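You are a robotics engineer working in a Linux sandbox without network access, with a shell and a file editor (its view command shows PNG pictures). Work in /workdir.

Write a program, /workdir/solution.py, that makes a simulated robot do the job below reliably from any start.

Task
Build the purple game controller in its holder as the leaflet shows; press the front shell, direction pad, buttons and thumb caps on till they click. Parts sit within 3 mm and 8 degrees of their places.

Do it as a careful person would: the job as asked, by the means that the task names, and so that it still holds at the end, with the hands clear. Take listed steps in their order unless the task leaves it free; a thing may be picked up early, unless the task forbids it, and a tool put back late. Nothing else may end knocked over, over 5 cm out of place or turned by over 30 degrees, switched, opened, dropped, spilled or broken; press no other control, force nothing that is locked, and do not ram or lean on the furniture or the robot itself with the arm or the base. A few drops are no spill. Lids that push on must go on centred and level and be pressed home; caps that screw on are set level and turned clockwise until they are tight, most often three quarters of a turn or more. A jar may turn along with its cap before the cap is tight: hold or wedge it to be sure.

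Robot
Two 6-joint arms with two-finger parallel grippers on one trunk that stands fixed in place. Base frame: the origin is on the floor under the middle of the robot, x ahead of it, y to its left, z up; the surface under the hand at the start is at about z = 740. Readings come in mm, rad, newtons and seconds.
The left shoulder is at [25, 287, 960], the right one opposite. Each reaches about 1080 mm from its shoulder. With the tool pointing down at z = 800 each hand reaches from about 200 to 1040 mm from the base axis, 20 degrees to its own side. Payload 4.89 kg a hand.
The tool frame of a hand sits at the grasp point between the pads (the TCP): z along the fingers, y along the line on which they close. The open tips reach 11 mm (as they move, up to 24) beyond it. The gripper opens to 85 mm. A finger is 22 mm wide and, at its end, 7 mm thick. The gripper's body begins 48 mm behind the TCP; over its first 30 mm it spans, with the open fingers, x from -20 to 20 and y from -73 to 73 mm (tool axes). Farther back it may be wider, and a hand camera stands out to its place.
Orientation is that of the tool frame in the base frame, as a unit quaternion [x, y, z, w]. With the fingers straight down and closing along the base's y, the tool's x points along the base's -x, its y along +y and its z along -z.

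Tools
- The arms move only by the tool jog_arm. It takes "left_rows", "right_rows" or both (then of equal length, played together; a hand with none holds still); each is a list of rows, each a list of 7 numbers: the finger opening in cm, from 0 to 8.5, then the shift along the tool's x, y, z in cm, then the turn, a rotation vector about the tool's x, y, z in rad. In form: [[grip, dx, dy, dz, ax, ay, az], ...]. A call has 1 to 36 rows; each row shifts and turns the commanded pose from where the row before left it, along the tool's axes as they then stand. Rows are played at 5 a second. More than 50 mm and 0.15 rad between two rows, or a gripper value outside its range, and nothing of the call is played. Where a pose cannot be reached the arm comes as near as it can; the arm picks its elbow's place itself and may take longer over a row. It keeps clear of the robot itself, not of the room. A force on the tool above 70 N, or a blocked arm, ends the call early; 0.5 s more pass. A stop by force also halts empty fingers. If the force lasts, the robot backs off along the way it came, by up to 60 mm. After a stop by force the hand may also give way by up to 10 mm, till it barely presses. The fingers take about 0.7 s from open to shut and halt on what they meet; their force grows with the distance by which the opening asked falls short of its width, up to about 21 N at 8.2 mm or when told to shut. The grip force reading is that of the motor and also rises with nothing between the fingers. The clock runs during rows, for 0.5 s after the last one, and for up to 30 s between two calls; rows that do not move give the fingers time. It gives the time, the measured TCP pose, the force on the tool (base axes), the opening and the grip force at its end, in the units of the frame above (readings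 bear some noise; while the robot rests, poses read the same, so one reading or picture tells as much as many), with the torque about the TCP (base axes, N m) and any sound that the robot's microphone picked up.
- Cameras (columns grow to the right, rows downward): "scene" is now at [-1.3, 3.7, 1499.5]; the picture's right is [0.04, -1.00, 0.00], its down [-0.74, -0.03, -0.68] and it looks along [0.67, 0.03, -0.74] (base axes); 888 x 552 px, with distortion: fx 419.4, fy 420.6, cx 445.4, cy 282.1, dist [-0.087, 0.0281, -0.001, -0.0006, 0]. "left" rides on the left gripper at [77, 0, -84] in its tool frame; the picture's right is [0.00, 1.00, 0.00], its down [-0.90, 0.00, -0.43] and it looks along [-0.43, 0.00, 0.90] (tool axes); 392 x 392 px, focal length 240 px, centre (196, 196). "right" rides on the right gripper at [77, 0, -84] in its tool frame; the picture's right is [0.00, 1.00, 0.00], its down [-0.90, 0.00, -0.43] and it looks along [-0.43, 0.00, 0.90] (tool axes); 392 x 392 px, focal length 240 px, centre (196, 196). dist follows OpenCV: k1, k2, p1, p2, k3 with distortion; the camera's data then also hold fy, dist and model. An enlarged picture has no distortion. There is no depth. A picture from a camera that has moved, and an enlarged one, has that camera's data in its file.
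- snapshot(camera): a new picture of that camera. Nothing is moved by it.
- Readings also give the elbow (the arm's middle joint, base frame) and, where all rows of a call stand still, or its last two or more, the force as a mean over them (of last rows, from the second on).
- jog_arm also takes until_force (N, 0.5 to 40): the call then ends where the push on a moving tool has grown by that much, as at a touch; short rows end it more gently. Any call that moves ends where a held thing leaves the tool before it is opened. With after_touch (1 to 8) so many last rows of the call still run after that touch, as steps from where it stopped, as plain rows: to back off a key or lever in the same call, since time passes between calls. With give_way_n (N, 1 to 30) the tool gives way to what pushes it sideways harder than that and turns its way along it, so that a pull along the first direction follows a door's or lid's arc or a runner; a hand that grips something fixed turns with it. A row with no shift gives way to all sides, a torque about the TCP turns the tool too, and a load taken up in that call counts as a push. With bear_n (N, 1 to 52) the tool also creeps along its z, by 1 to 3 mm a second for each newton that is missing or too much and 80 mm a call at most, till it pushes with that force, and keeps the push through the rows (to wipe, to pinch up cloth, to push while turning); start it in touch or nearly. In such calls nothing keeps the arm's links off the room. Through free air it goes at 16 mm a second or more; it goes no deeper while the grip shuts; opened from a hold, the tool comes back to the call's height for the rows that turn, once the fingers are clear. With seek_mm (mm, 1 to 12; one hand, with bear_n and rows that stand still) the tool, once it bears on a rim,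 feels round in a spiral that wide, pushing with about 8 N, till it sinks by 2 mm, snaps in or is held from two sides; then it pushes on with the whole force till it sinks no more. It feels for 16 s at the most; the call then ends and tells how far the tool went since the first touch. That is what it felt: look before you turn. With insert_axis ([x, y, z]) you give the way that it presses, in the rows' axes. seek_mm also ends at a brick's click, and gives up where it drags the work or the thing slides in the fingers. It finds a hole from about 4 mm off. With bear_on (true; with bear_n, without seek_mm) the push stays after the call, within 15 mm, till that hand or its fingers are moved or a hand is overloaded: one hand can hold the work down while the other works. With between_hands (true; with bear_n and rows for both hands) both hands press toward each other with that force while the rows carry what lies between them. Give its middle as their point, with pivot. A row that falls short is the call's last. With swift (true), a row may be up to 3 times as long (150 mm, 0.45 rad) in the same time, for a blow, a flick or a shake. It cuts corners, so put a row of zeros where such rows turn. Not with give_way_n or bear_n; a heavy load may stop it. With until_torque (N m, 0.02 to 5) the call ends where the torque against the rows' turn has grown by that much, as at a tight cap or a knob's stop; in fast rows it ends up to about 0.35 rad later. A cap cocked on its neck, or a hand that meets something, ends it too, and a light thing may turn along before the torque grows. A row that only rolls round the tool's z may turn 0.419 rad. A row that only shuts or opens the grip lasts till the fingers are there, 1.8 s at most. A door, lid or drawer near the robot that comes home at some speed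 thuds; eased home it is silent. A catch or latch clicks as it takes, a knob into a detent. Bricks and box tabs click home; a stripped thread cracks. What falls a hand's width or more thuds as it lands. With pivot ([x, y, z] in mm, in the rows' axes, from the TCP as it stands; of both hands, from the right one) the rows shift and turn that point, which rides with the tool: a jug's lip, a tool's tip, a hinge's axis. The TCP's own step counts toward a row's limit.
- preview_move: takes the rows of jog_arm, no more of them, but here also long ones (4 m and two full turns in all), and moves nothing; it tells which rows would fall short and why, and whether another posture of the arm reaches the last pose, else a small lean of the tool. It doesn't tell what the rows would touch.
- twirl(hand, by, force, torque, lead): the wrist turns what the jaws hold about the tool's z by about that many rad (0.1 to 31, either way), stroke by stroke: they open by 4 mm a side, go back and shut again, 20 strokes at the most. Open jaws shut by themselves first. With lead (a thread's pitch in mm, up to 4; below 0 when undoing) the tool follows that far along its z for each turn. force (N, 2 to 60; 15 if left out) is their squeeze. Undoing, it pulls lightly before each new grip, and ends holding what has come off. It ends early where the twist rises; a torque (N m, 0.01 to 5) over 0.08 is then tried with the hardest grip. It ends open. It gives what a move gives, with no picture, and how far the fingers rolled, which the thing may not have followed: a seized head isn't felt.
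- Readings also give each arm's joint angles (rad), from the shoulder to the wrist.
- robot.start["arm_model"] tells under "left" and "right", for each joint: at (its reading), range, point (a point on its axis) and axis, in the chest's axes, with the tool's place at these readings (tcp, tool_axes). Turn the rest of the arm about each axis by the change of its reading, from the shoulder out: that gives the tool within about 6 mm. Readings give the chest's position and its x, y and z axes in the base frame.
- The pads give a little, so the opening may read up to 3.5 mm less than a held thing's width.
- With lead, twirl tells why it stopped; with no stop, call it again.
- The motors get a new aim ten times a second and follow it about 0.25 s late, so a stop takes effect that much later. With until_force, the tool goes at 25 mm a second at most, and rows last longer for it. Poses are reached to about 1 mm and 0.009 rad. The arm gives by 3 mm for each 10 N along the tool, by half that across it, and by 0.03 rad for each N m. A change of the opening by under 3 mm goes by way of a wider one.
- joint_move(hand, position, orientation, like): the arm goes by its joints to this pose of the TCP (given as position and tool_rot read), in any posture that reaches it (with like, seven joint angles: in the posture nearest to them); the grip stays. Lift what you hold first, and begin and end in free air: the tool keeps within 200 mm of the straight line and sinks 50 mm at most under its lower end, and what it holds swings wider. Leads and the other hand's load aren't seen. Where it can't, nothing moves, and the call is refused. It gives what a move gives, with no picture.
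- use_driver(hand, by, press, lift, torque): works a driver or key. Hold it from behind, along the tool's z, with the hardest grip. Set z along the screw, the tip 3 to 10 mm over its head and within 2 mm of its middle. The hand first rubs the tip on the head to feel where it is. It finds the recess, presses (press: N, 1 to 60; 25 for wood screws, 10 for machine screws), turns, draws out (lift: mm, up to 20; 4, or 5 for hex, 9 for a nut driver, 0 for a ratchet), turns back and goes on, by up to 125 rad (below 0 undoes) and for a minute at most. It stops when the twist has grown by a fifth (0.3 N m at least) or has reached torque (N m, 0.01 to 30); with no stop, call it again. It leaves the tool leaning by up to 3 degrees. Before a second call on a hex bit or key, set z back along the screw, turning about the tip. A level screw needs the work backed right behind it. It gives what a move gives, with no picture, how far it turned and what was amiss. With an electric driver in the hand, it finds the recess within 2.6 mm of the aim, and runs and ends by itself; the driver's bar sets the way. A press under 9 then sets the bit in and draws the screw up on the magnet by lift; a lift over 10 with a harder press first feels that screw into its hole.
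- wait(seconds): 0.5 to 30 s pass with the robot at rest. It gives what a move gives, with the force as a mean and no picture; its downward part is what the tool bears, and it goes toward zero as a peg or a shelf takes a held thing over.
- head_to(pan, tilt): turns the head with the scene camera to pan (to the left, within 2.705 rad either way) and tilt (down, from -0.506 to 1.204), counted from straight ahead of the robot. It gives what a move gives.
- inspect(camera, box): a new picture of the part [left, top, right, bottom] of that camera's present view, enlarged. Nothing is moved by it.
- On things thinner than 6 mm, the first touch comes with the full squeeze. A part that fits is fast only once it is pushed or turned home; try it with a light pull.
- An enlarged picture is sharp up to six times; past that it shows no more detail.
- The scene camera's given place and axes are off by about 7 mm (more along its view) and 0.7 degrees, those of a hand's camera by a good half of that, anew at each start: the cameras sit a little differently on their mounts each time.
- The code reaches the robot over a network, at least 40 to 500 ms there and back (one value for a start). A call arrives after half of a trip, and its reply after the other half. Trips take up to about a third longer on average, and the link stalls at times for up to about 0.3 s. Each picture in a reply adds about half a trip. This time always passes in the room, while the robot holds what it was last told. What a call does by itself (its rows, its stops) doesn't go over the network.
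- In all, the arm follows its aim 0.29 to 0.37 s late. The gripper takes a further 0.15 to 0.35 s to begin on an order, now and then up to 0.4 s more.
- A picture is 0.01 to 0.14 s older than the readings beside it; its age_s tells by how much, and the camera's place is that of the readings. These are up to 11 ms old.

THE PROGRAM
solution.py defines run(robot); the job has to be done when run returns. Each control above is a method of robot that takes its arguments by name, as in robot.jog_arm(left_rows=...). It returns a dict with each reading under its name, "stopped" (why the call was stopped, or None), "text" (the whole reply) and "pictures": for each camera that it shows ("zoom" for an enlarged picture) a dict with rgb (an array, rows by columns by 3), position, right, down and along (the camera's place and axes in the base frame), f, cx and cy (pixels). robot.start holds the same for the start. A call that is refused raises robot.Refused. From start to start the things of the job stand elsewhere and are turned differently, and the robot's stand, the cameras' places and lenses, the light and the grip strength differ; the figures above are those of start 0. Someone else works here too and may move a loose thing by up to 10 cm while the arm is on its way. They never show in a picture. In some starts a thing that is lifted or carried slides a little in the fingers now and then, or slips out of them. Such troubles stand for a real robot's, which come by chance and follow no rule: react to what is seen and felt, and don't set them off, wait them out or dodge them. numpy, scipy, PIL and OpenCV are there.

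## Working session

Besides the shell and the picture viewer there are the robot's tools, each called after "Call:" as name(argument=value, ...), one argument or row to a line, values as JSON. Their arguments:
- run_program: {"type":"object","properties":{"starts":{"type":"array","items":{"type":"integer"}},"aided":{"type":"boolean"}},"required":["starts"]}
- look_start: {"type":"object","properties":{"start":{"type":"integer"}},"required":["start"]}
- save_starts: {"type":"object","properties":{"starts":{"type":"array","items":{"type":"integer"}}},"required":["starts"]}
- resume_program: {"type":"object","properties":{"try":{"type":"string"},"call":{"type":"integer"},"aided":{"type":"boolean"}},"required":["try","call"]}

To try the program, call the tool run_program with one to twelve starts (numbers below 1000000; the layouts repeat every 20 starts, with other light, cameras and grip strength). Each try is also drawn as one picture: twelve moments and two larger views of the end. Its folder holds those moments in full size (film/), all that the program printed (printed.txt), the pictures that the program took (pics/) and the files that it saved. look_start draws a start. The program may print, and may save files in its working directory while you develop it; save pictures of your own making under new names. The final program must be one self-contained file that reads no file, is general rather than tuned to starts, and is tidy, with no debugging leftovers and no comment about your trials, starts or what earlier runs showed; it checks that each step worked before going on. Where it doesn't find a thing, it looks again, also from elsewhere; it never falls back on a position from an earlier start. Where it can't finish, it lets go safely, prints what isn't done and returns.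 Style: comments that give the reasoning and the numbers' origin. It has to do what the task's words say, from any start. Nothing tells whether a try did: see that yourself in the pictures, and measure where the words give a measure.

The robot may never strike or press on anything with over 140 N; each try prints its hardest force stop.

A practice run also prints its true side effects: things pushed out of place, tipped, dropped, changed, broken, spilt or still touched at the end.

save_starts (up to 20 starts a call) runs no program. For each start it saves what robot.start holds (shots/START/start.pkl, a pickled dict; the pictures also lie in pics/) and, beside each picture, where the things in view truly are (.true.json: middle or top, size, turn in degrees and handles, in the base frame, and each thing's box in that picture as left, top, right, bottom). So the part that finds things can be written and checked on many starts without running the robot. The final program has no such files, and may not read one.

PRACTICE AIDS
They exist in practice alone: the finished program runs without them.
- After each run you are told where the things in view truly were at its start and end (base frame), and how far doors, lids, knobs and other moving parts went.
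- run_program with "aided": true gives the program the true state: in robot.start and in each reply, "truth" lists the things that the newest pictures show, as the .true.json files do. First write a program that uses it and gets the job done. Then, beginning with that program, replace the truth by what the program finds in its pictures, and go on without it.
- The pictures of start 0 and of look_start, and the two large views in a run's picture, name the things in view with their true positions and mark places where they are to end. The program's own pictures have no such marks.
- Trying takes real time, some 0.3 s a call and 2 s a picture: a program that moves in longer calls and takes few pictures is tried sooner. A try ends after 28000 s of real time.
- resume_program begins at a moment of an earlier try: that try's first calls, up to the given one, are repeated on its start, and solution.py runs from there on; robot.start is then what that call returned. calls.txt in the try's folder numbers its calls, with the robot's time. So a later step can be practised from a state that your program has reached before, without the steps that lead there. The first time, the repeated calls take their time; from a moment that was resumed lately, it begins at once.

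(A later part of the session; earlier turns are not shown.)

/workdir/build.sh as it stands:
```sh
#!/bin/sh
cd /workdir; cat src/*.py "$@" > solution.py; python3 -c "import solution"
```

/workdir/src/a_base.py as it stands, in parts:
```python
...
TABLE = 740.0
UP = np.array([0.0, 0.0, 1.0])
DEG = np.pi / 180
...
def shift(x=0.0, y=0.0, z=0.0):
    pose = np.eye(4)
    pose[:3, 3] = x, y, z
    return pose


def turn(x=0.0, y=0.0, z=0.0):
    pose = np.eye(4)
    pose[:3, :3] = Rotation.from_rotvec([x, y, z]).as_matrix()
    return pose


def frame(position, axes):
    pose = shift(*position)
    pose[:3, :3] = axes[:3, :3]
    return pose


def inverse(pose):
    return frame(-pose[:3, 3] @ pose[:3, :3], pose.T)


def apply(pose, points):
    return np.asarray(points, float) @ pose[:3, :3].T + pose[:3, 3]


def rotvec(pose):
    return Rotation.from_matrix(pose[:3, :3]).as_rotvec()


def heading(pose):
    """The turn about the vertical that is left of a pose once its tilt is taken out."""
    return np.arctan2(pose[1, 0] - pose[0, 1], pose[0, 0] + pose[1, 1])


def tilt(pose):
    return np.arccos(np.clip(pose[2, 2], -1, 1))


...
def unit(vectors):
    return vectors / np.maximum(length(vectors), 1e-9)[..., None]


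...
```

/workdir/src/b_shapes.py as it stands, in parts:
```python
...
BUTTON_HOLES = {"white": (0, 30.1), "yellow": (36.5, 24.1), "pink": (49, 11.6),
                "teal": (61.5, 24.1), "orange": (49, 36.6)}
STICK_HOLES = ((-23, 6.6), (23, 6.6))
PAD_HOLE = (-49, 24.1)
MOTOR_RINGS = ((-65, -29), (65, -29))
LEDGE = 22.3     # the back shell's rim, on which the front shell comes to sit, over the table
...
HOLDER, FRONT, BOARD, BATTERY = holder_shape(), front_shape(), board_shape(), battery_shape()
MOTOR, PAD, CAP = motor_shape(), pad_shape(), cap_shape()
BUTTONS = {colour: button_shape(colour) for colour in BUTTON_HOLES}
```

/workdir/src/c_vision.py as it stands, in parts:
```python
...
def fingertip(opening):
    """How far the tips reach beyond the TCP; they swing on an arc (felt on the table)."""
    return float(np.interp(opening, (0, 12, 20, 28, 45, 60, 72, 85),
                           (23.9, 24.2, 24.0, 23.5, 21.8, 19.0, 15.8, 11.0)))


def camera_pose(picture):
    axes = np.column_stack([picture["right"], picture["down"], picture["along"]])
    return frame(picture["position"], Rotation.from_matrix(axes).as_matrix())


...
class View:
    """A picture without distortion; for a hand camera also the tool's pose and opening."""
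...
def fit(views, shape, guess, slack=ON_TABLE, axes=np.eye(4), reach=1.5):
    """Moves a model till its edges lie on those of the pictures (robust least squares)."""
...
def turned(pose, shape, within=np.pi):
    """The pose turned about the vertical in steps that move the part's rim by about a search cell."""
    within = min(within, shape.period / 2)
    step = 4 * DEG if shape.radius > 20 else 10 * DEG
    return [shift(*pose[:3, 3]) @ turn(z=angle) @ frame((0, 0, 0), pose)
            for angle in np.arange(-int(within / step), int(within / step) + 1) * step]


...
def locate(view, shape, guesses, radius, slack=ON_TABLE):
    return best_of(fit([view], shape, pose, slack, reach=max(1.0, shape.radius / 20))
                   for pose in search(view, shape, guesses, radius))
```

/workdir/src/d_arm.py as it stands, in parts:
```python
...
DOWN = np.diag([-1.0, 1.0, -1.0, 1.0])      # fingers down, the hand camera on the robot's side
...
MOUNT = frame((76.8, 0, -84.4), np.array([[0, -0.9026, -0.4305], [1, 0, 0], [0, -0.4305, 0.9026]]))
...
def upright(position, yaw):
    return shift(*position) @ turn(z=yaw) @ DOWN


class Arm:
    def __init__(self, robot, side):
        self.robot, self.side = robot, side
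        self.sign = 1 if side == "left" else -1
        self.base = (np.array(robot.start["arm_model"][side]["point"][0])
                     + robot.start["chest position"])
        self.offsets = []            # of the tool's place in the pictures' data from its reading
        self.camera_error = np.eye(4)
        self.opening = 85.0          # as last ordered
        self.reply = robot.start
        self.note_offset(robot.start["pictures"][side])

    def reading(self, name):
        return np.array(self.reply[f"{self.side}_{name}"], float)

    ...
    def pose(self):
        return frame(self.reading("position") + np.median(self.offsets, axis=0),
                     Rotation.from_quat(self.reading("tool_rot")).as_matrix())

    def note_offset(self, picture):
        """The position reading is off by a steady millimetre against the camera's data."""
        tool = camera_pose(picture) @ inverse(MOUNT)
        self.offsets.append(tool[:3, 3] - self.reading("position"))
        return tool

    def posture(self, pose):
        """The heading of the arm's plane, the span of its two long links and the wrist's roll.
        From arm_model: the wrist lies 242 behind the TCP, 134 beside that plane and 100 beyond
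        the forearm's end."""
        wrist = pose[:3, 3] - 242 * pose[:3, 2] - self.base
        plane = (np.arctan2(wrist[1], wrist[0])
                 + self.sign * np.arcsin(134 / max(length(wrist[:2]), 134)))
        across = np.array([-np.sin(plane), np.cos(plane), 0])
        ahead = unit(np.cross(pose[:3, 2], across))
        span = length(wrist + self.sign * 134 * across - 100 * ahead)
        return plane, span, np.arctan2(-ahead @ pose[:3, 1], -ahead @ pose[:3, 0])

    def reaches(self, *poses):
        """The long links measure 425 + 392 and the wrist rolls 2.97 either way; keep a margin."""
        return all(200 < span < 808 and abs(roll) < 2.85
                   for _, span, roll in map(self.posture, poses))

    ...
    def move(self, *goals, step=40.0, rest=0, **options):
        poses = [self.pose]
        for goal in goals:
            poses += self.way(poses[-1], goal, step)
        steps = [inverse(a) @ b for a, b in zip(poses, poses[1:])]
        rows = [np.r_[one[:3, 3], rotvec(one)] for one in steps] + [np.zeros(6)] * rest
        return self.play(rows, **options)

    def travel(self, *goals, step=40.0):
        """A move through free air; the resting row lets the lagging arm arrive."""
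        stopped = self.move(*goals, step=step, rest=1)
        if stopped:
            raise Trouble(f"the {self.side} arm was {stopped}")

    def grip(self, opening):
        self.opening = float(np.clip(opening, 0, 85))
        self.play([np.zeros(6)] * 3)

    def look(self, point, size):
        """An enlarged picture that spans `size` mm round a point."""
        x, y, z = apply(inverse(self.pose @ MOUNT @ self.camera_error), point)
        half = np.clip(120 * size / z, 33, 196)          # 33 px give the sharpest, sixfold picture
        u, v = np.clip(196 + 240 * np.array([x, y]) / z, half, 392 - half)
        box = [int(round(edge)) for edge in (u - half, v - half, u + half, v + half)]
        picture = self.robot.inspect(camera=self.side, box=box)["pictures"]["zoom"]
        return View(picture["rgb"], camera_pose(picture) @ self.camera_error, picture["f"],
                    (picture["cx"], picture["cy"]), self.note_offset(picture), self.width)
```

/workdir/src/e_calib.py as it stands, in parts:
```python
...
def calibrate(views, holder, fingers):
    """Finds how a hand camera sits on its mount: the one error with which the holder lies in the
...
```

```bash
cd /workdir && cat dev/collect.py dev/util.py tmp/mont.py tmp/vm.py
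```

```text
import pickle
NAMES={'rumble motor':MOTOR,'battery pack':BATTERY,'stick board':BOARD,'purple front shell':FRONT,'white thumb cap':CAP,'direction pad':PAD,**{c+' face button':s for c,s in BUTTONS.items()}}
def run(robot):
    L,R=Arm(robot,'left'),Arm(robot,'right'); out=[]
    def keep(v,tag,a=None,**k): out.append(dict(v.__dict__,tag=tag,side=a.side if a else None,**k))
    for a in (L,R): a.travel(upright((400,a.sign*520,1000),0))
    r=robot.snapshot(camera='scene'); out.append(dict(r['pictures']['scene'],tag='wide'))
    T=r['truth']; T=T['things'] if isinstance(T,dict) else T
    w=[t for t in T if t['name']=='dust washer'][0]['centre']; H=np.array([w[0]+66,w[1]-355,762.])
    robot.head_to(pan=float(np.arctan2(H[1],H[0])),tilt=float(np.arctan2(750,H[0]-50)))
    c=robot.snapshot(camera='scene')['pictures']['scene']; out.append(dict(c,tag='wide2'))
    v=View(c['rgb'],camera_pose(c),c['f'],(c['cx'],c['cy']))
    q=v.project(np.array([[H[0]+a,H[1]+b,740] for a in(-330,250) for b in(-380,380)])); lo,hi=q.min(0),q.max(0); m=(lo+hi)/2
    for x0,x1 in((lo[0],m[0]+4),(m[0]-4,hi[0])):
        for y0,y1 in((lo[1],m[1]+4),(m[1]-4,hi[1])):
            out.append(dict(robot.inspect(camera='scene',box=[int(x0),int(y0),int(x1),int(y1)])['pictures']['zoom'],tag='tile',box=[x0,y0,x1,y1]))
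    for a in (L,R):
        plane=a.posture(upright(H,0))[0]
        for k,(yaw,d,lean,off) in enumerate([(-110,225,0,0),(-30,340,0,.3),(0,215,.3,0),(40,150,0,0),(110,225,0,0)]):
            ori=upright((0,0,0),plane+a.sign*yaw*DEG)@turn(y=lean)
            g=shift(*H-apply(ori@MOUNT,np.array([0,-off*d,d])))@ori
            while not a.reaches(g): g=shift(*unit((a.base-H)*[1,1,0])*10)@g
            a.travel(g); keep(a.look(H,200),'cal',a)
            if k==0: keep(a.look(apply(a.pose,(11,0,0)),110),'fing',a)
        for t in T:
            s=NAMES.get(t['name'])
            if s is None or (t['centre'][1]>H[1])!=(a is L): continue
            P=np.array(t['centre']); big=s.radius>40
            a.opening=72 if big else 2*s.radius+8 if s is not BATTERY else 38
            yaw=np.random.uniform(-1.2,1.2)
            for y in ([yaw,yaw+1.2] if s is BOARD else [yaw]):
                g=upright((P[0],P[1],TABLE+(125 if big else 90)),y)@shift(x=25 if big else 0)
                if not a.reaches(g): print('far',t['name']); continue
                a.travel(g); keep(a.look(P,2*s.radius+36),t['name'],a,truth=t)
        keep(a.look(apply(a.pose,(11,0,10)),50),'fing',a)
        a.opening=85; a.travel(upright((400,a.sign*520,1000),0))
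    pickle.dump(dict(views=out,truth=T,H=H),open('views.pkl','wb'))
import sys,pickle,glob,time; sys.path[:0]=['/workdir','/workdir/tmp']
from solution import *
import solution as S
from vm import montage
np.set_printoptions(suppress=True,precision=2,linewidth=170)
def mk(d,err=np.eye(4)): return View(d['rgb'],d['camera']@err,d['focal'],d['centre'],d['tool'],d['opening'])
def overlay(v,shape,pose,text='',k=1):
    im=cv2.resize(v.rgb,None,fx=k,fy=k,interpolation=cv2.INTER_CUBIC)
    at,ac,off,tr=match_edges(v,shape,pose,.4)
    for q,o,t in zip((v.project(at)+.5)*k-.5,off,tr):
        cv2.circle(im,(int(q[0]*16),int(q[1]*16)),16,(0,255,255) if t>.5 and abs(o)<.28 else (255,0,0),-1,cv2.LINE_AA,4)
    if v.tool is not None: im=im[::-1,::-1].copy()
    cv2.putText(im,text,(3,14),0,.5,(255,0,0),1); return im
def desc(p): return f"{p[:3,3].round(2)} yaw {heading(p)/DEG:.2f} tilt {tilt(p)/DEG:.1f}"
import sys,cv2,numpy as np
# mont.py out ncol scale files...
out,n,sc=sys.argv[1],int(sys.argv[2]),float(sys.argv[3])
ims=[]
for f in sys.argv[4:]:
    im=cv2.imread(f); im=cv2.resize(im,None,fx=sc,fy=sc,interpolation=cv2.INTER_CUBIC if sc>1 else cv2.INTER_AREA)
    cv2.putText(im,f.split('/')[-1][:-4],(3,12),0,.4,(0,0,255),1); ims.append(im)
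h=max(i.shape[0] for i in ims); w=max(i.shape[1] for i in ims)
M=np.zeros((h*((len(ims)+n-1)//n),w*n,3),np.uint8)
for k,i in enumerate(ims): M[k//n*h:k//n*h+i.shape[0],k%n*w:k%n*w+i.shape[1]]=i
cv2.imwrite(out,M)
import sys,pickle,cv2,numpy as np
def montage(ims,n,out):
    h=max(i.shape[0] for i in ims); w=max(i.shape[1] for i in ims)
    M=np.zeros((h*((len(ims)+n-1)//n),w*n,3),np.uint8)
    for k,i in enumerate(ims): M[k//n*h:k//n*h+i.shape[0],k%n*w:k%n*w+i.shape[1]]=i
    cv2.imwrite(out,M[:,:,::-1])
if __name__=='__main__':
    v=pickle.load(open(sys.argv[1],'rb')); ims=[]
    for i in eval(sys.argv[4]):
        im=v[i]['rgb'][::-1,::-1].copy(); cv2.putText(im,f"{i} {v[i].get('tag')}",(3,14),0,.5,(255,0,0),1); ims.append(im)
    montage(ims,int(sys.argv[3]),sys.argv[2])
```

View /workdir/start0/pics/000_scene.png

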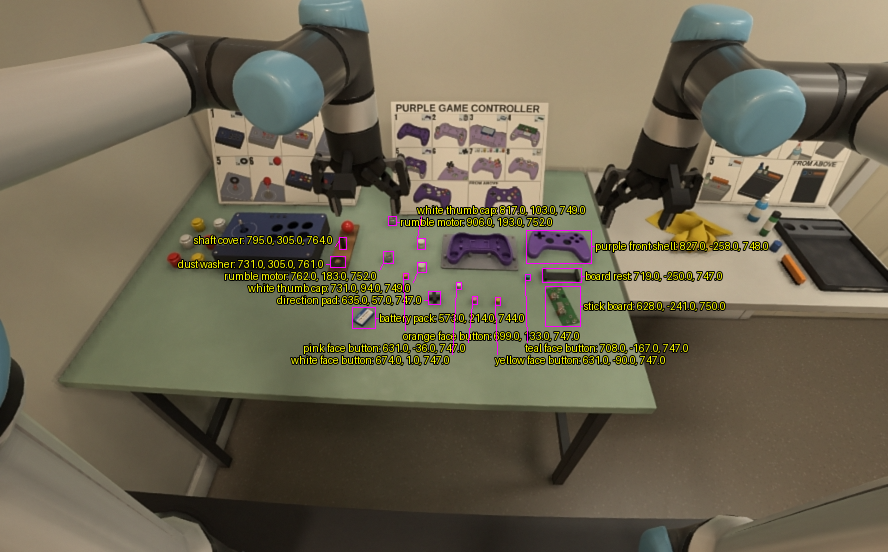

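```bash
cd /workdir && ls shots/0 shots/0/pics runs/006_start107 && python3 -c "
import json
d=json.load(open('shots/0/pics/000_scene.true.json'))
T=d['things'] if isinstance(d,dict) else d
if isinstance(d,dict): print({k:v for k,v in d.items() if k!='things'})
for t in T: print(t)
"
```

```text
runs/006_start107:
calls.txt
film
film.png
pics
printed.txt
solution.py
views.pkl

shots/0:
pics
start.pkl

shots/0/pics:
000_left.json
000_left.png
000_left.true.json
000_right.json
000_right.png
000_right.true.json
000_scene.json
000_scene.png
000_scene.true.json
{'time_s': 0.0}
{'name': 'rumble motor', 'centre': [762.0, 183.0, 752.0], 'size': [22.0, 21.0, 25.0], 'yaw': 173.0, 'tilt': 0, 'foot_top_z': [740.0, 765.0], 'box': [383, 251, 393, 263]}
{'name': 'rumble motor', 'centre': [906.0, 193.0, 752.0], 'size': [22.0, 21.0, 25.0], 'yaw': 151.0, 'tilt': 0, 'foot_top_z': [740.0, 765.0], 'box': [388, 216, 396, 225]}
{'name': 'battery pack', 'centre': [573.0, 214.0, 744.0], 'size': [44.0, 28.0, 9.0], 'yaw': -30.0, 'tilt': 0, 'foot_top_z': [740.0, 749.0], 'box': [352, 307, 375, 328]}
{'name': 'stick board', 'centre': [628.0, -241.0, 750.0], 'size': [112.0, 42.0, 20.0], 'yaw': -166.0, 'tilt': 0, 'foot_top_z': [740.0, 760.0], 'box': [545, 286, 580, 326]}
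{'name': 'purple front shell', 'centre': [827.0, -258.0, 748.0], 'size': [165.0, 103.0, 16.0], 'yaw': -94.0, 'tilt': 0, 'foot_top_z': [740.0, 756.0], 'box': [526, 230, 591, 263]}
{'name': 'white thumb cap', 'centre': [731.0, 94.0, 749.0], 'size': [20.0, 20.0, 19.0], 'yaw': -82.0, 'tilt': 0, 'foot_top_z': [740.0, 759.0], 'box': [417, 262, 426, 272]}
{'name': 'white thumb cap', 'centre': [817.0, 103.0, 749.0], 'size': [20.0, 20.0, 19.0], 'yaw': -64.0, 'tilt': 0, 'foot_top_z': [740.0, 759.0], 'box': [417, 238, 425, 249]}
{'name': 'direction pad', 'centre': [635.0, 57.0, 747.0], 'size': [28.0, 28.0, 14.0], 'yaw': 98.0, 'tilt': 0, 'foot_top_z': [740.0, 754.0], 'box': [428, 291, 440, 304]}
{'name': 'orange face button', 'centre': [699.0, 133.0, 747.0], 'size': [12.0, 12.0, 14.0], 'yaw': -79.0, 'tilt': 0, 'foot_top_z': [740.0, 754.0], 'box': [403, 273, 408, 279]}
{'name': 'teal face button', 'centre': [708.0, -167.0, 747.0], 'size': [12.0, 12.0, 14.0], 'yaw': -102.0, 'tilt': 0, 'foot_top_z': [740.0, 754.0], 'box': [525, 274, 530, 280]}
{'name': 'pink face button', 'centre': [631.0, -36.0, 747.0], 'size': [12.0, 12.0, 14.0], 'yaw': -49.0, 'tilt': 0, 'foot_top_z': [740.0, 754.0], 'box': [472, 296, 477, 304]}
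{'name': 'yellow face button', 'centre': [631.0, -90.0, 747.0], 'size': [12.0, 12.0, 14.0], 'yaw': -89.0, 'tilt': 0, 'foot_top_z': [740.0, 754.0], 'box': [495, 297, 500, 305]}
{'name': 'white face button', 'centre': [674.0, 1.0, 747.0], 'size': [12.0, 12.0, 14.0], 'yaw': 160.0, 'tilt': 0, 'foot_top_z': [740.0, 754.0], 'box': [456, 282, 461, 289]}
{'name': 'board rest', 'centre': [719.0, -250.0, 747.0], 'size': [88.0, 34.0, 14.0], 'yaw': -90.0, 'tilt': 0, 'foot_top_z': [740.0, 754.0], 'box': [542, 268, 581, 282]}
{'name': 'dust washer', 'centre': [731.0, 305.0, 761.0], 'size': [38.0, 36.0, 2.0], 'yaw': -90.0, 'tilt': 0, 'foot_top_z': [760.0, 762.0], 'box': [330, 256, 345, 267]}
{'name': 'shaft cover', 'centre': [795.0, 305.0, 764.0], 'size': [13.0, 13.0, 33.0], 'yaw': -90.0, 'tilt': 0, 'foot_top_z': [748.0, 781.0], 'box': [339, 237, 346, 249]}
```

```bash
cd /workdir && ls runs/002_start0/pics | head -50; cat runs/002_start0/calls.txt | cut -c1-150 | head -30; cat dev/x0.py | head -40
```

```text
000_left.json
000_left.png
000_right.json
000_right.png
000_scene.json
000_scene.png
001_zoom.json
001_zoom.png
002_zoom.json
002_zoom.png
003_zoom.json
003_zoom.png
004_zoom.json
004_zoom.png
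005_zoom.json
005_zoom.png
006_zoom.json
006_zoom.png
007_zoom.json
007_zoom.png
008_zoom.json
008_zoom.png
009_zoom.json
009_zoom.png
010_zoom.json
010_zoom.png
011_zoom.json
011_zoom.png
1 0.2 s inspect
2 0.6 s inspect
3 1.1 s inspect
4 1.6 s inspect
5 2.1 s inspect
6 2.5 s inspect
7 3.0 s inspect
8 3.5 s inspect
9 4.0 s inspect
10 4.5 s inspect
11 5.0 s inspect
12 6.3 s jog_arm
import numpy as np, json, pickle
from scipy.spatial.transform import Rotation as Rot
DOWN=np.diag([-1.,1,-1])
def Rz(a): return Rot.from_rotvec([0,0,a]).as_matrix()
class Arm:
    def __init__(s,robot,side):
        s.robot=robot; s.side=side; s.take(robot.start); s.cp=s.p.copy(); s.cR=s.R.copy(); s.grip=85
        c=robot.start['pictures'][side]
        s.mR=s.R.T@np.column_stack([c['right'],c['down'],c['along']]); s.mp=s.R.T@(c['position']-s.p)
    def take(s,r):
        s.r=r; s.p=np.array(r[s.side+'_position']); s.R=Rot.from_quat(r[s.side+'_tool_rot']).as_matrix()
    def move(s,p,R,grip=None,step=40,still=0,**kw):
        if grip is not None: s.grip=grip
        p=np.array(p,float)
        rv=Rot.from_matrix(s.cR.T@R).as_rotvec()
        n=int(max(1,np.ceil(np.linalg.norm(p-s.cp)/step),np.ceil(np.linalg.norm(rv)/.14)))
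        rows=[];Q=s.cR
        for i in range(n):
            rows.append([s.grip/10,*(Q.T@(p-s.cp)/n/10),*(rv/n)]); Q=Q@Rot.from_rotvec(rv/n).as_matrix()
        rows+=[[s.grip/10,0,0,0,0,0,0]]*still
        r=s.robot.jog_arm(**{s.side+'_rows':[[float(x) for x in w] for w in rows]},**kw); s.take(r)
        s.cp=p;s.cR=R
        print('move',s.side,r['clock'],p.round(1),'err',(s.p-p).round(2),Rot.from_matrix(s.R@R.T).as_rotvec().round(4),r[s.side+'_force'],r[s.side+'_width'],r['stopped'],list(r['pictures']))
        return r
    def look(s,P,size):
        d=(s.R@s.mR).T@(np.array(P)-(s.p+s.R@s.mp))
        u,v=196+240*d[:2]/d[2]; h=max(32,240*size/2/d[2]); h=min(h,196)
        u=np.clip(u,h,392-h);v=np.clip(v,h,392-h)
        r=s.robot.inspect(camera=s.side,box=[int(u-h),int(v-h),int(u+h),int(v+h)])
        z=r['pictures']['zoom']; z['tp']=s.p;z['tR']=s.R;z['side']=s.side;z['w']=s.r[s.side+'_width'];z['q']=s.r[s.side+'_joint angles']
        return z
    def view(s,P,dist,yaw,lean=0.,off=0.):
        # camera looks at P from 'dist'; lean 0 = straight down
        R=Rz(yaw)@DOWN@Rot.from_rotvec([0,0.445-lean-off,0]).as_matrix()
        ray=Rz(yaw)@np.array([np.sin(lean),0,-np.cos(lean)])
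        s.move(np.array(P)-dist*ray-R@s.mp,R,still=1)
```

```bash
cd /workdir && python3 tmp/mont.py tmp/m.png 2 0.8 runs/002_start0/pics/001_zoom.png runs/002_start0/pics/002_zoom.png runs/002_start0/pics/003_zoom.png runs/002_start0/pics/004_zoom.png runs/002_start0/pics/005_zoom.png runs/002_start0/pics/006_zoom.png
```

```text
(no output)
```

View /workdir/tmp/m.png

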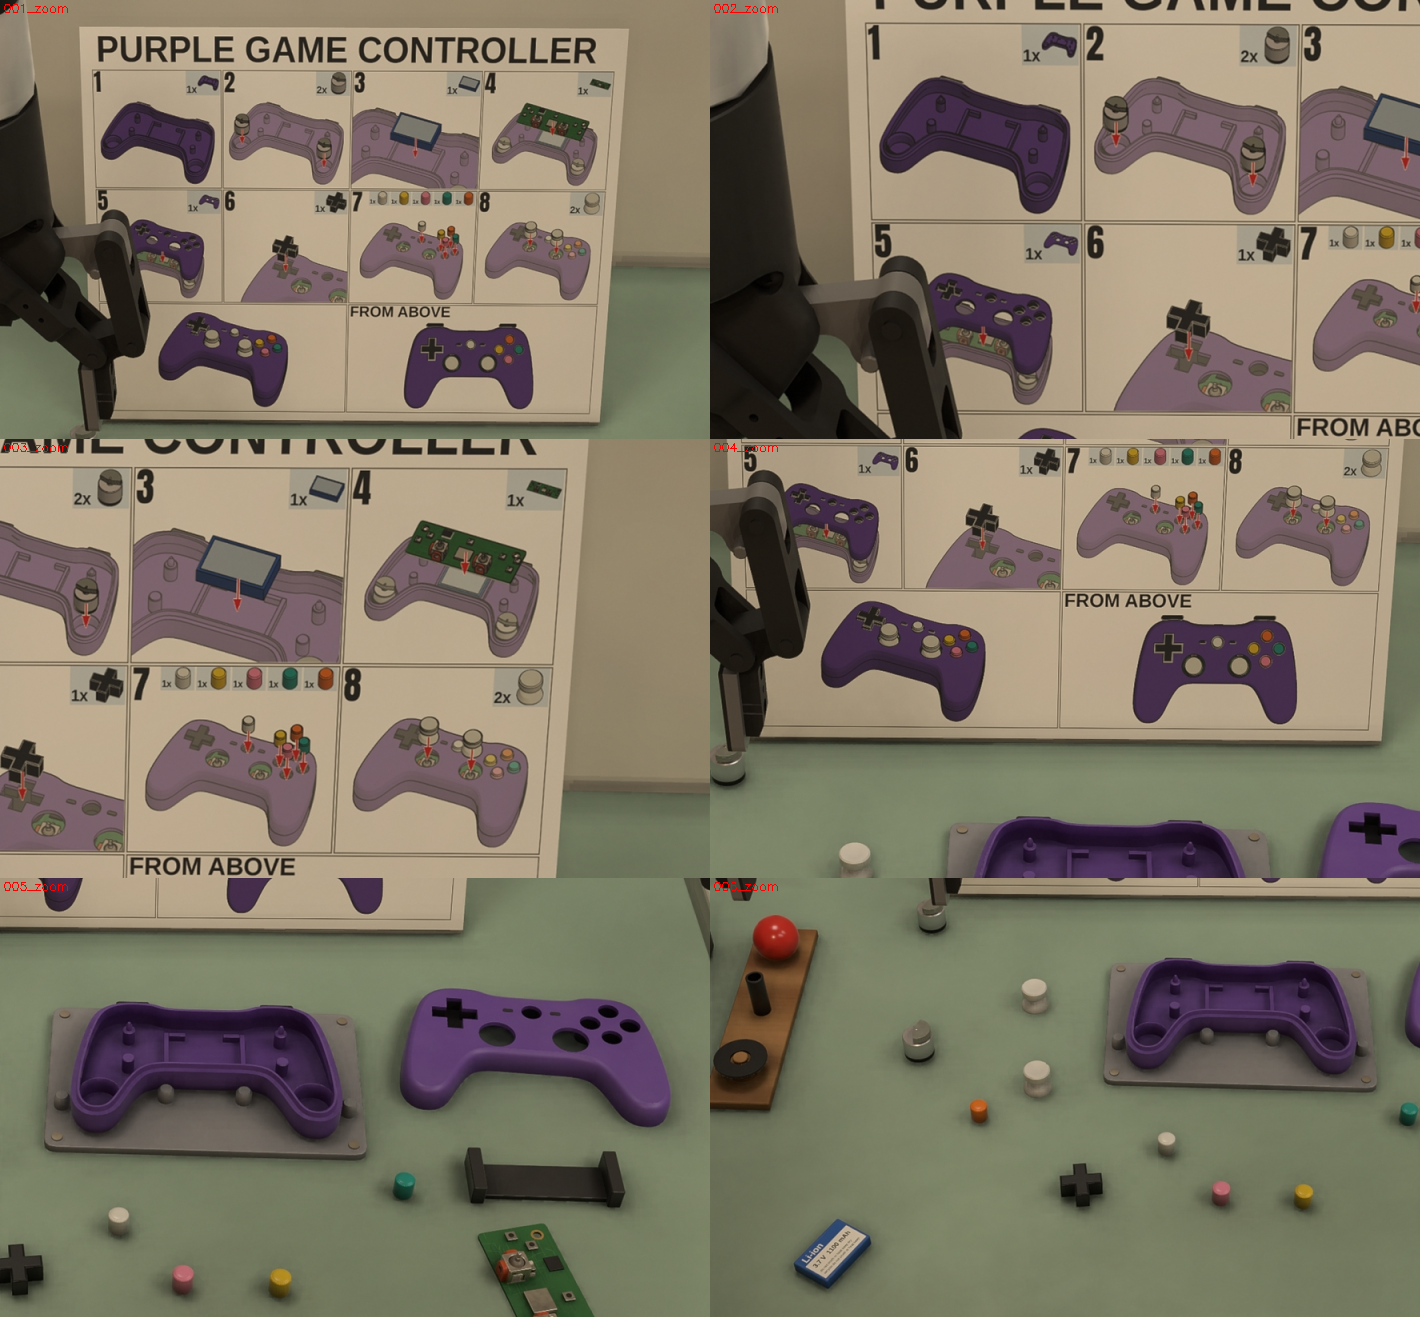

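```bash
cd /workdir && python3 - <<'E'
import re
s=open('src/d_arm.py').read()
s=s.replace('''        self.offsets = []            # of the tool's place in the pictures' data from its reading
''','')
s=s.replace('''        self.note_offset(robot.start["pictures"][side])
''','''        # The camera's place in the pictures' data is off by a steady millimetre from the readings.
        self.offset = (self.pose @ MOUNT)[:3, 3] - robot.start["pictures"][side]["position"]
''')
a=s.index('        return frame(self.reading("position") + np.median'); b=s.index('    def posture')
s=s[:a]+'''        return frame(self.reading("position"), Rotation.from_quat(self.reading("tool_rot")).as_matrix())

'''+s[b:]
a=s.index('        return View(picture["rgb"], camera_pose(picture) @ self.camera_error')
s=s[:a]+'''        camera = shift(*self.offset) @ camera_pose(picture)
        return View(picture["rgb"], camera @ self.camera_error, picture["f"],
                    (picture["cx"], picture["cy"]), camera @ inverse(MOUNT), self.width)


'''
open('src/d_arm.py','w').write(s)
E
cat > dev/exp1.py <<'E'
import pickle
np.set_printoptions(suppress=True,precision=2,linewidth=170)
NAMES={'rumble motor':MOTOR,'battery pack':BATTERY,'stick board':BOARD,'purple front shell':FRONT,'white thumb cap':CAP,'direction pad':PAD,**{c+' face button':s for c,s in BUTTONS.items()}}
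def desc(p): return f"{p[:3,3].round(2)} yaw {heading(p)/DEG:.2f} tilt {tilt(p)/DEG:.1f}"
def settle(a,goal):
    for k in range(5):
        e=goal[:3,3]-a.pose[:3,3]; r=rotvec(goal@inverse(a.pose))
        if abs(e[:2]).max()<.55 and abs(r).max()<.3*DEG: break
        a.move(goal)
    print('   settle',k,goal[:3,3]-a.pose[:3,3],rotvec(goal@inverse(a.pose))/DEG)
def say(a,what):
    r=a.reply
    t=[l for l in r['text'].split('\n') if 'ound' in l or 'click' in l or 'seek' in l.lower()]
    print('  ',what,a.pose[:3,3],'F',a.reading('force'),'T',a.reading('torque'),'w',a.width,r.get('sound'),(r['stopped'] or '')[:50],t)
def run(robot):
    L,R=Arm(robot,'left'),Arm(robot,'right'); out=[]
    def keep(v,tag,a=None,**k):
        out.append(dict(v.__dict__,tag=tag,side=a.side if a else None,**k)); pickle.dump(out,open('views.pkl','wb')); return v
    for a in (L,R): a.travel(upright((400,a.sign*520,1000),0))
    r=robot.snapshot(camera='scene')
    T=r['truth']; T=T['things'] if isinstance(T,dict) else T
    w=[t for t in T if t['name']=='dust washer'][0]['centre']; H=np.array([w[0]+66,w[1]-355,762.])
    for a in (L,R):
        plane=a.posture(upright(H,0))[0]; vs=[]; a.opening=20
        for k,(yaw,d,lean,off) in enumerate([(-110,225,0,0),(-30,340,0,.3),(0,215,.3,0),(40,150,0,0),(110,225,0,0)]):
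            ori=upright((0,0,0),plane+a.sign*yaw*DEG)@turn(y=lean)
            g=shift(*H-apply(ori@MOUNT,np.array([0,-off*d,d])))@ori
            while not a.reaches(g): g=shift(*unit((a.base-H)*[1,1,0])*10)@g
            a.travel(g); vs.append(a.look(H,200))
            if k==1: f=a.look(apply(a.pose,(11,0,10)),55)
        a.camera_error,h=calibrate(vs,shift(H[0],H[1],TABLE)@turn(z=-np.pi/2),f); a.holder=h.pose
        print(a.side,desc(h.pose),h.support)
        a.travel(upright((400,a.sign*520,1000),0))
    pickle.dump({a.side:(a.camera_error,a.holder,a.offset,a.base) for a in (L,R)},open('cal.pkl','wb'))
    # name, place (u,v,z), grip centre, tips, width, angles
    Q=np.pi/2; ALL=np.arange(8)*Q/2
    jobs=[('rumble motor',(*MOTOR_RINGS[0],8),(0,0),13.5,21.4,ALL),('rumble motor',(*MOTOR_RINGS[1],8),(0,0),13.5,21.4,ALL),
      ('battery pack',(0,18,8),(0,0),4.3,44,[Q,-Q]),('stick board',(0,18,18.1),(0,-11.4),6,60,[Q,-Q]),
      ('purple front shell',(0,0,LEDGE),(0,18),3,57.6,[0,2*Q]),('direction pad',(*PAD_HOLE,28),(0,0),8,27.6,ALL[::2])]
    jobs+=[(c+' face button',(*p,28),(0,0),8.5,11.7,ALL) for c,p in BUTTON_HOLES.items()]
    jobs+=[('white thumb cap',(*p,31),(0,0),12.5,18.6,ALL) for p in STICK_HOLES]
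    last=None
    for name,place,gc,tips,w,angles in jobs:
        t=[t for t in T if t['name']==name][0]; T.remove(t); s=NAMES[name]
        P=shift(*t['centre'][:2],TABLE)@turn(z=t['yaw']*DEG)
        a=L if P[1,3]>H[1] else R
        if last and last is not a: last.travel(upright((400,last.sign*520,1000),0))
        last=a; print(name,a.side)
        holds=[shift(*gc,tips+fingertip(w))@turn(z=x)@DOWN for x in angles]
        goal=a.holder@shift(*place)
        goals=[goal@turn(z=x) for x in (np.arange(0,6.2,s.period) if s.period else [Q])]
        hold,goal=min(((h,g) for h in holds for g in goals if a.reaches(P@h,g@h)),key=lambda q:heading(P@q[0]@DOWN)**2*3+heading(q[1]@q[0]@DOWN)**2)
        big=s.radius>40; a.opening=w+12
        g=P@hold; g[2,3]=TABLE+(125 if big else 90); g=g@shift(x=25 if big else 0)
        a.travel(shift(z=30)@g,g); v=keep(a.look(apply(P,s.middle),2*s.radius+36),name,a)
        print('   resid',v.tool[:3,3]-a.pose[:3,3])
        f=locate(v,s,turned(P,s,15*DEG),10); print('   seen',desc(f.pose),round(f.support,2),'truth',t['centre'],t['yaw']); out[-1]['pose']=f.pose
        G=f.pose@hold
        a.travel(shift(z=20)@G); settle(a,shift(z=20)@G); a.move(G,step=5,until_force=5); say(a,'down'); print('   err',G[:3,3]-a.pose[:3,3])
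        a.grip(w-12); say(a,'grip'); inhand=inverse(a.pose)@f.pose
        c=apply(inhand,(*gc,tips+3)); inhand=shift(y=-c[1])@inhand
        g=a.pose; g[2,3]=TABLE+110; a.travel(g); say(a,'lift')
        v=keep(a.look(apply(a.pose@inhand,s.middle),2*s.radius+16),name,a)
        f=fit([v],s,v.tool@inhand,np.array([1,1,.2,.002,.01,.03]),v.tool); out[-1]['pose']=f.pose
        d=inverse(v.tool)@f.pose; print('   inhand',round(f.support,2),d[:3,3]-inhand[:3,3],rotvec(d@inverse(inhand))/DEG,'vs plan',d[:3,3]-inverse(hold)[:3,3])
        if f.support>.5: inhand=d
        G=goal@inverse(inhand); g=G.copy(); g[2,3]=TABLE+110
        a.travel(g,shift(z=20)@G); settle(a,shift(z=20)@G); keep(a.look(apply(a.pose@inhand,(0,0,0)),2*s.radius+36),name,a,pose=a.pose@inhand)
        a.move(shift(z=-3)@G,step=2,until_force=6); say(a,'insert'); print('   part at',desc(inverse(a.holder)@a.pose@inhand))
        keep(a.look(apply(a.pose@inhand,s.middle),2*s.radius+26),name,a,pose=a.pose@inhand)
        a.grip(a.width+7); say(a,'open'); g=a.pose; g[2,3]=TABLE+(140 if big else 115); g=g@shift(x=25 if big else 0); a.travel(shift(z=30)@a.pose,g)
        v=keep(a.look(apply(goal,s.middle),2*s.radius+26),name,a,pose=goal)
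        tr=lambda: [(q['centre'],q['yaw'],q['tilt'],q['foot_top_z']) for q in robot.wait(seconds=.5)['truth'] if q['name']==name]
        print('   truth',tr())
        if name in ('rumble motor','battery pack','stick board'): continue
        a.opening=0
        top=apply(goal,(*gc,s.height)); y=heading(a.pose@DOWN)
        a.travel(upright(top+UP*(24+15),y)); settle(a,upright(top+UP*(24+15),y))
        for F in (3,8,15,25,35):
            a.move(upright(top+UP*(24-20),y),step=2,until_force=F); say(a,f'press {F} tip {a.pose[2,3]-23.9-TABLE:.1f}')
            if 'click' in a.reply['text']: print(a.reply['text']) if s is FRONT else 0; break
        a.travel(upright(top+UP*(24+15),y)); a.opening=w+10; a.travel(g); keep(a.look(apply(goal,s.middle),2*s.radius+26),name,a,pose=goal); print('   truth',tr())
    a.travel(upright((400,a.sign*520,1000),0))
E
./build.sh dev/exp1.py
```

```text
(no output)
```

Call:
run_program(
  starts=[0],
  aided=true,
)

```text
start 0: the program crashed; ended at 6 s after 3 calls; force stops 0; side effects: none; picture: runs/008_start0/film.png
truly, at the start (base frame, mm): rumble motor middle [762.0, 183.0, 752.0], turned 173.0 degrees; rumble motor middle [906.0, 193.0, 752.0], turned 151.0 degrees; battery pack middle [573.0, 214.0, 744.0], turned -30.0 degrees; stick board middle [628.0, -241.0, 750.0], turned -166.0 degrees; purple front shell middle [827.0, -258.0, 748.0], turned -94.0 degrees; white thumb cap middle [731.0, 94.0, 749.0], turned -82.0 degrees; white thumb cap middle [817.0, 103.0, 749.0], turned -64.0 degrees; direction pad middle [635.0, 57.0, 747.0], turned 98.0 degrees; orange face button middle [699.0, 133.0, 747.0], turned -79.0 degrees; teal face button middle [708.0, -167.0, 747.0], turned -102.0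 degrees; pink face button middle [631.0, -36.0, 747.0], turned -49.0 degrees; yellow face button middle [631.0, -90.0, 747.0], turned -89.0 degrees; white face button middle [674.0, 1.0, 747.0], turned 160.0 degrees; board rest middle [719.0, -250.0, 747.0], turned -90.0 degrees; dust washer middle [731.0, 305.0, 761.0], turned -90.0 degrees; shaft cover middle [795.0, 305.0, 764.0], turned -90.0 degrees
truly, at the end (base frame, mm): rumble motor middle [762.0, 183.0, 752.0], turned 173.0 degrees; rumble motor middle [906.0, 193.0, 752.0], turned 151.0 degrees; battery pack middle [573.0, 214.0, 744.0], turned -30.0 degrees; stick board middle [628.0, -241.0, 750.0], turned -166.0 degrees; purple front shell middle [827.0, -258.0, 748.0], turned -94.0 degrees; white thumb cap middle [731.0, 94.0, 749.0], turned -82.0 degrees; white thumb cap middle [817.0, 103.0, 749.0], turned -64.0 degrees; direction pad middle [635.0, 57.0, 747.0], turned 98.0 degrees; orange face button middle [699.0, 133.0, 747.0], turned -79.0 degrees; teal face button middle [708.0, -167.0, 747.0], turned -102.0 degrees; pink face button middle [631.0, -36.0, 747.0], turned -49.0 degrees; yellow face button middle [631.0, -90.0, 747.0], turned -89.0 degrees; white face button middle [674.0, 1.0, 747.0], turned 160.0 degrees
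Traceback (most recent call last):
  File "solution.py", line 679, in run
    w=[t for t in T if t['name']=='dust washer'][0]['centre']; H=np.array([w[0]+66,w[1]-355,762.])
      ~~~~~~~~~~~~~~~~~~~~~~~~~~~~~~~~~~~~~~~~~~^^^
IndexError: list index out of range
```

```bash
cd /workdir && ls runs/008_start0/pics; sed -i "s/T=r\['truth'\]; T=T/T=robot.start['truth']; T=T/" dev/exp1.py && ./build.sh dev/exp1.py
```

```text
000_left.json
000_left.png
000_right.json
000_right.png
000_scene.json
000_scene.png
004_scene.json
004_scene.png
```

View /workdir/runs/008_start0/pics/001_scene.png

```text
The path /workdir/runs/008_start0/pics/001_scene.png does not exist. Please provide a valid path.
```

View /workdir/runs/008_start0/pics/004_scene.png

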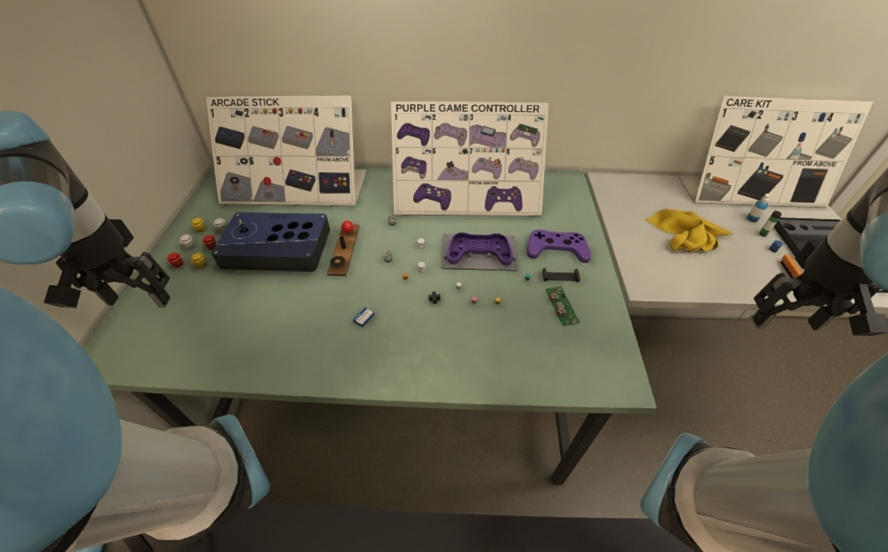

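Call:
run_program(
  starts=[0],
  aided=true,
)

```text
start 0: the program crashed; ended at 538 s after 315 calls; force stops 0; side effects: none; picture: runs/009_start0/film.png
truly, at the start (base frame, mm): rumble motor middle [762.0, 183.0, 752.0], turned 173.0 degrees; rumble motor middle [906.0, 193.0, 752.0], turned 151.0 degrees; battery pack middle [573.0, 214.0, 744.0], turned -30.0 degrees; stick board middle [628.0, -241.0, 750.0], turned -166.0 degrees; purple front shell middle [827.0, -258.0, 748.0], turned -94.0 degrees; white thumb cap middle [731.0, 94.0, 749.0], turned -82.0 degrees; white thumb cap middle [817.0, 103.0, 749.0], turned -64.0 degrees; direction pad middle [635.0, 57.0, 747.0], turned 98.0 degrees; orange face button middle [699.0, 133.0, 747.0], turned -79.0 degrees; teal face button middle [708.0, -167.0, 747.0], turned -102.0 degrees; pink face button middle [631.0, -36.0, 747.0], turned -49.0 degrees; yellow face button middle [631.0, -90.0, 747.0], turned -89.0 degrees; white face button middle [674.0, 1.0, 747.0], turned 160.0 degrees; board rest middle [719.0, -250.0, 747.0], turned -90.0 degrees; dust washer middle [731.0, 305.0, 761.0], turned -90.0 degrees; shaft cover middle [795.0, 305.0, 764.0], turned -90.0 degrees
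truly, at the end (base frame, mm): rumble motor middle [767.0, 16.0, 762.0], turned -92.0 degrees; rumble motor middle [766.0, -114.0, 762.0], turned -85.0 degrees; battery pack middle [813.0, -50.0, 752.0], turned -91.0 degrees; stick board middle [813.0, -50.0, 769.0], turned -91.0 degrees; purple front shell middle [898.0, -304.0, 748.0], turned -92.0 degrees; white thumb cap middle [731.0, 94.0, 749.0], turned -82.0 degrees; white thumb cap middle [817.0, 103.0, 749.0], turned -64.0 degrees; direction pad middle [814.0, 0.0, 770.0], turned 89.0 degrees; orange face button middle [699.0, 133.0, 747.0], turned -79.0 degrees; teal face button middle [822.0, -112.0, 755.0], turned 0.0 degrees; pink face button middle [779.0, -101.0, 755.0], turned -168.0 degrees; yellow face button middle [820.0, -88.0, 770.0], turned -1.0 degrees; white face button middle [826.0, -49.0, 770.0], turned -1.0 degrees
ft hand): the force on the too []
   press 25 tip 35.8 [808.2 -98.9 799.7] F [-1.2  0.2 23.4] T [-0.03  0.07  0.01] w 0.0 None  []
   press 35 tip 35.8 [808.5 -98.9 799.7] F [-7.   3.7 44.2] T [0.06 0.25 0.  ] w 0.0 None  []
   truth [([804.0, -98.0, 770.0], -7.0, 0, [763.0, 777.0])]
teal face button right
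   resid [-0.08 -0.63 -0.06]
   seen [ 708.47 -166.93  740.  ] yaw -102.00 tilt 0.0 0.88 truth [708.0, -167.0, 747.0] -102.0
   settle 2 [-0.53 -0.43 -1.11] [ 0.09 -0.24 -0.07]
   down [ 709.2 -166.6  771.6] F [-0.2  0.1  0.3] T [ 0.   -0.01  0.02] w 24.1 None  []
   err [-0.73 -0.33  1.09]
   grip [ 709.1 -166.6  771.7] F [ 0.   0.5 -0.4] T [ 0.01 -0.02 -0.01] w 11.7 None  []
   lift [ 706.1 -168.4  851.2] F [ 0.1 -0.4 -0.7] T [ 0.01 -0.03  0.05] w 11.7 None  []
   inhand 0.86 [-0.45  0.19  0.01] [-0.   -0.05 -0.  ] vs plan [ 0.19  0.1  -0.99]
   settle 2 [ 0.03  0.44 -0.16] [ 0.15 -0.29 -0.  ]
   insert [ 821.3 -112.5  799.4] F [ 1.  -0.3  5.5] T [0.05 0.07 0.01] w 11.7 None  []
   part at [62.02 24.94 27.36] yaw 89.83 tilt 0.0
   open [ 821.6 -112.6  800.5] F [ 1.6 -0.6  2.7] T [ 0.05  0.04 -0.01] w 18.6 None  []
   truth [([822.0, -113.0, 755.0], 0.0, 0, [748.0, 762.0])]
   settle 4 [0.75 0.63 0.24] [ 0.24  0.08 -0.24]
   press 3 tip 25.9 [ 821.4 -112.1  789.8] F [-0.2  0.3  1.4] T [0.01 0.   0.  ] w 0.0 None stopped in row 18 (right hand): the force on the t []
   press 8 tip 25.7 [ 821.4 -112.3  789.6] F [ 1.8 -1.1  7.6] T [-0.09 -0.03  0.02] w 0.0 None  []
   press 15 tip 25.5 [ 821.2 -112.2  789.4] F [ 5.2 -0.8 10.6] T [-0.13 -0.1   0.01] w 0.0 None  []
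   press 25 tip 25.4 [ 821.  -111.8  789.3] F [ 4.1 -4.5 16.1] T [-0.26 -0.1   0.04] w 0.0 None  []
   press 35 tip 25.3 [ 820.8 -112.   789.2] F [ 4.2 -5.2 21. ] T [-0.27 -0.07  0.05] w 0.0 None  []
   truth [([822.0, -112.0, 755.0], 0.0, 0, [748.0, 762.0])]
orange face button left
Traceback (most recent call last):
  File "solution.py", line 709, in run
    hold,goal=min(((h,g) for h in holds for g in goals if a.reaches(P@h,g@h)),key=lambda q:heading(P@q[0]@DOWN)**2*3+heading(q[1]@q[0]@DOWN)**2)
              ~~~^^^^^^^^^^^^^^^^^^^^^^^^^^^^^^^^^^^^^^^^^^^^^^^^^^^^^^^^^^^^^^^^^^^^^^^^^^^^^^^^^^^^^^^^^^^^^^^^^^^^^^^^^^^^^^^^^^^^^^^^^^^^^^^
ValueError: min() iterable argument is empty
```

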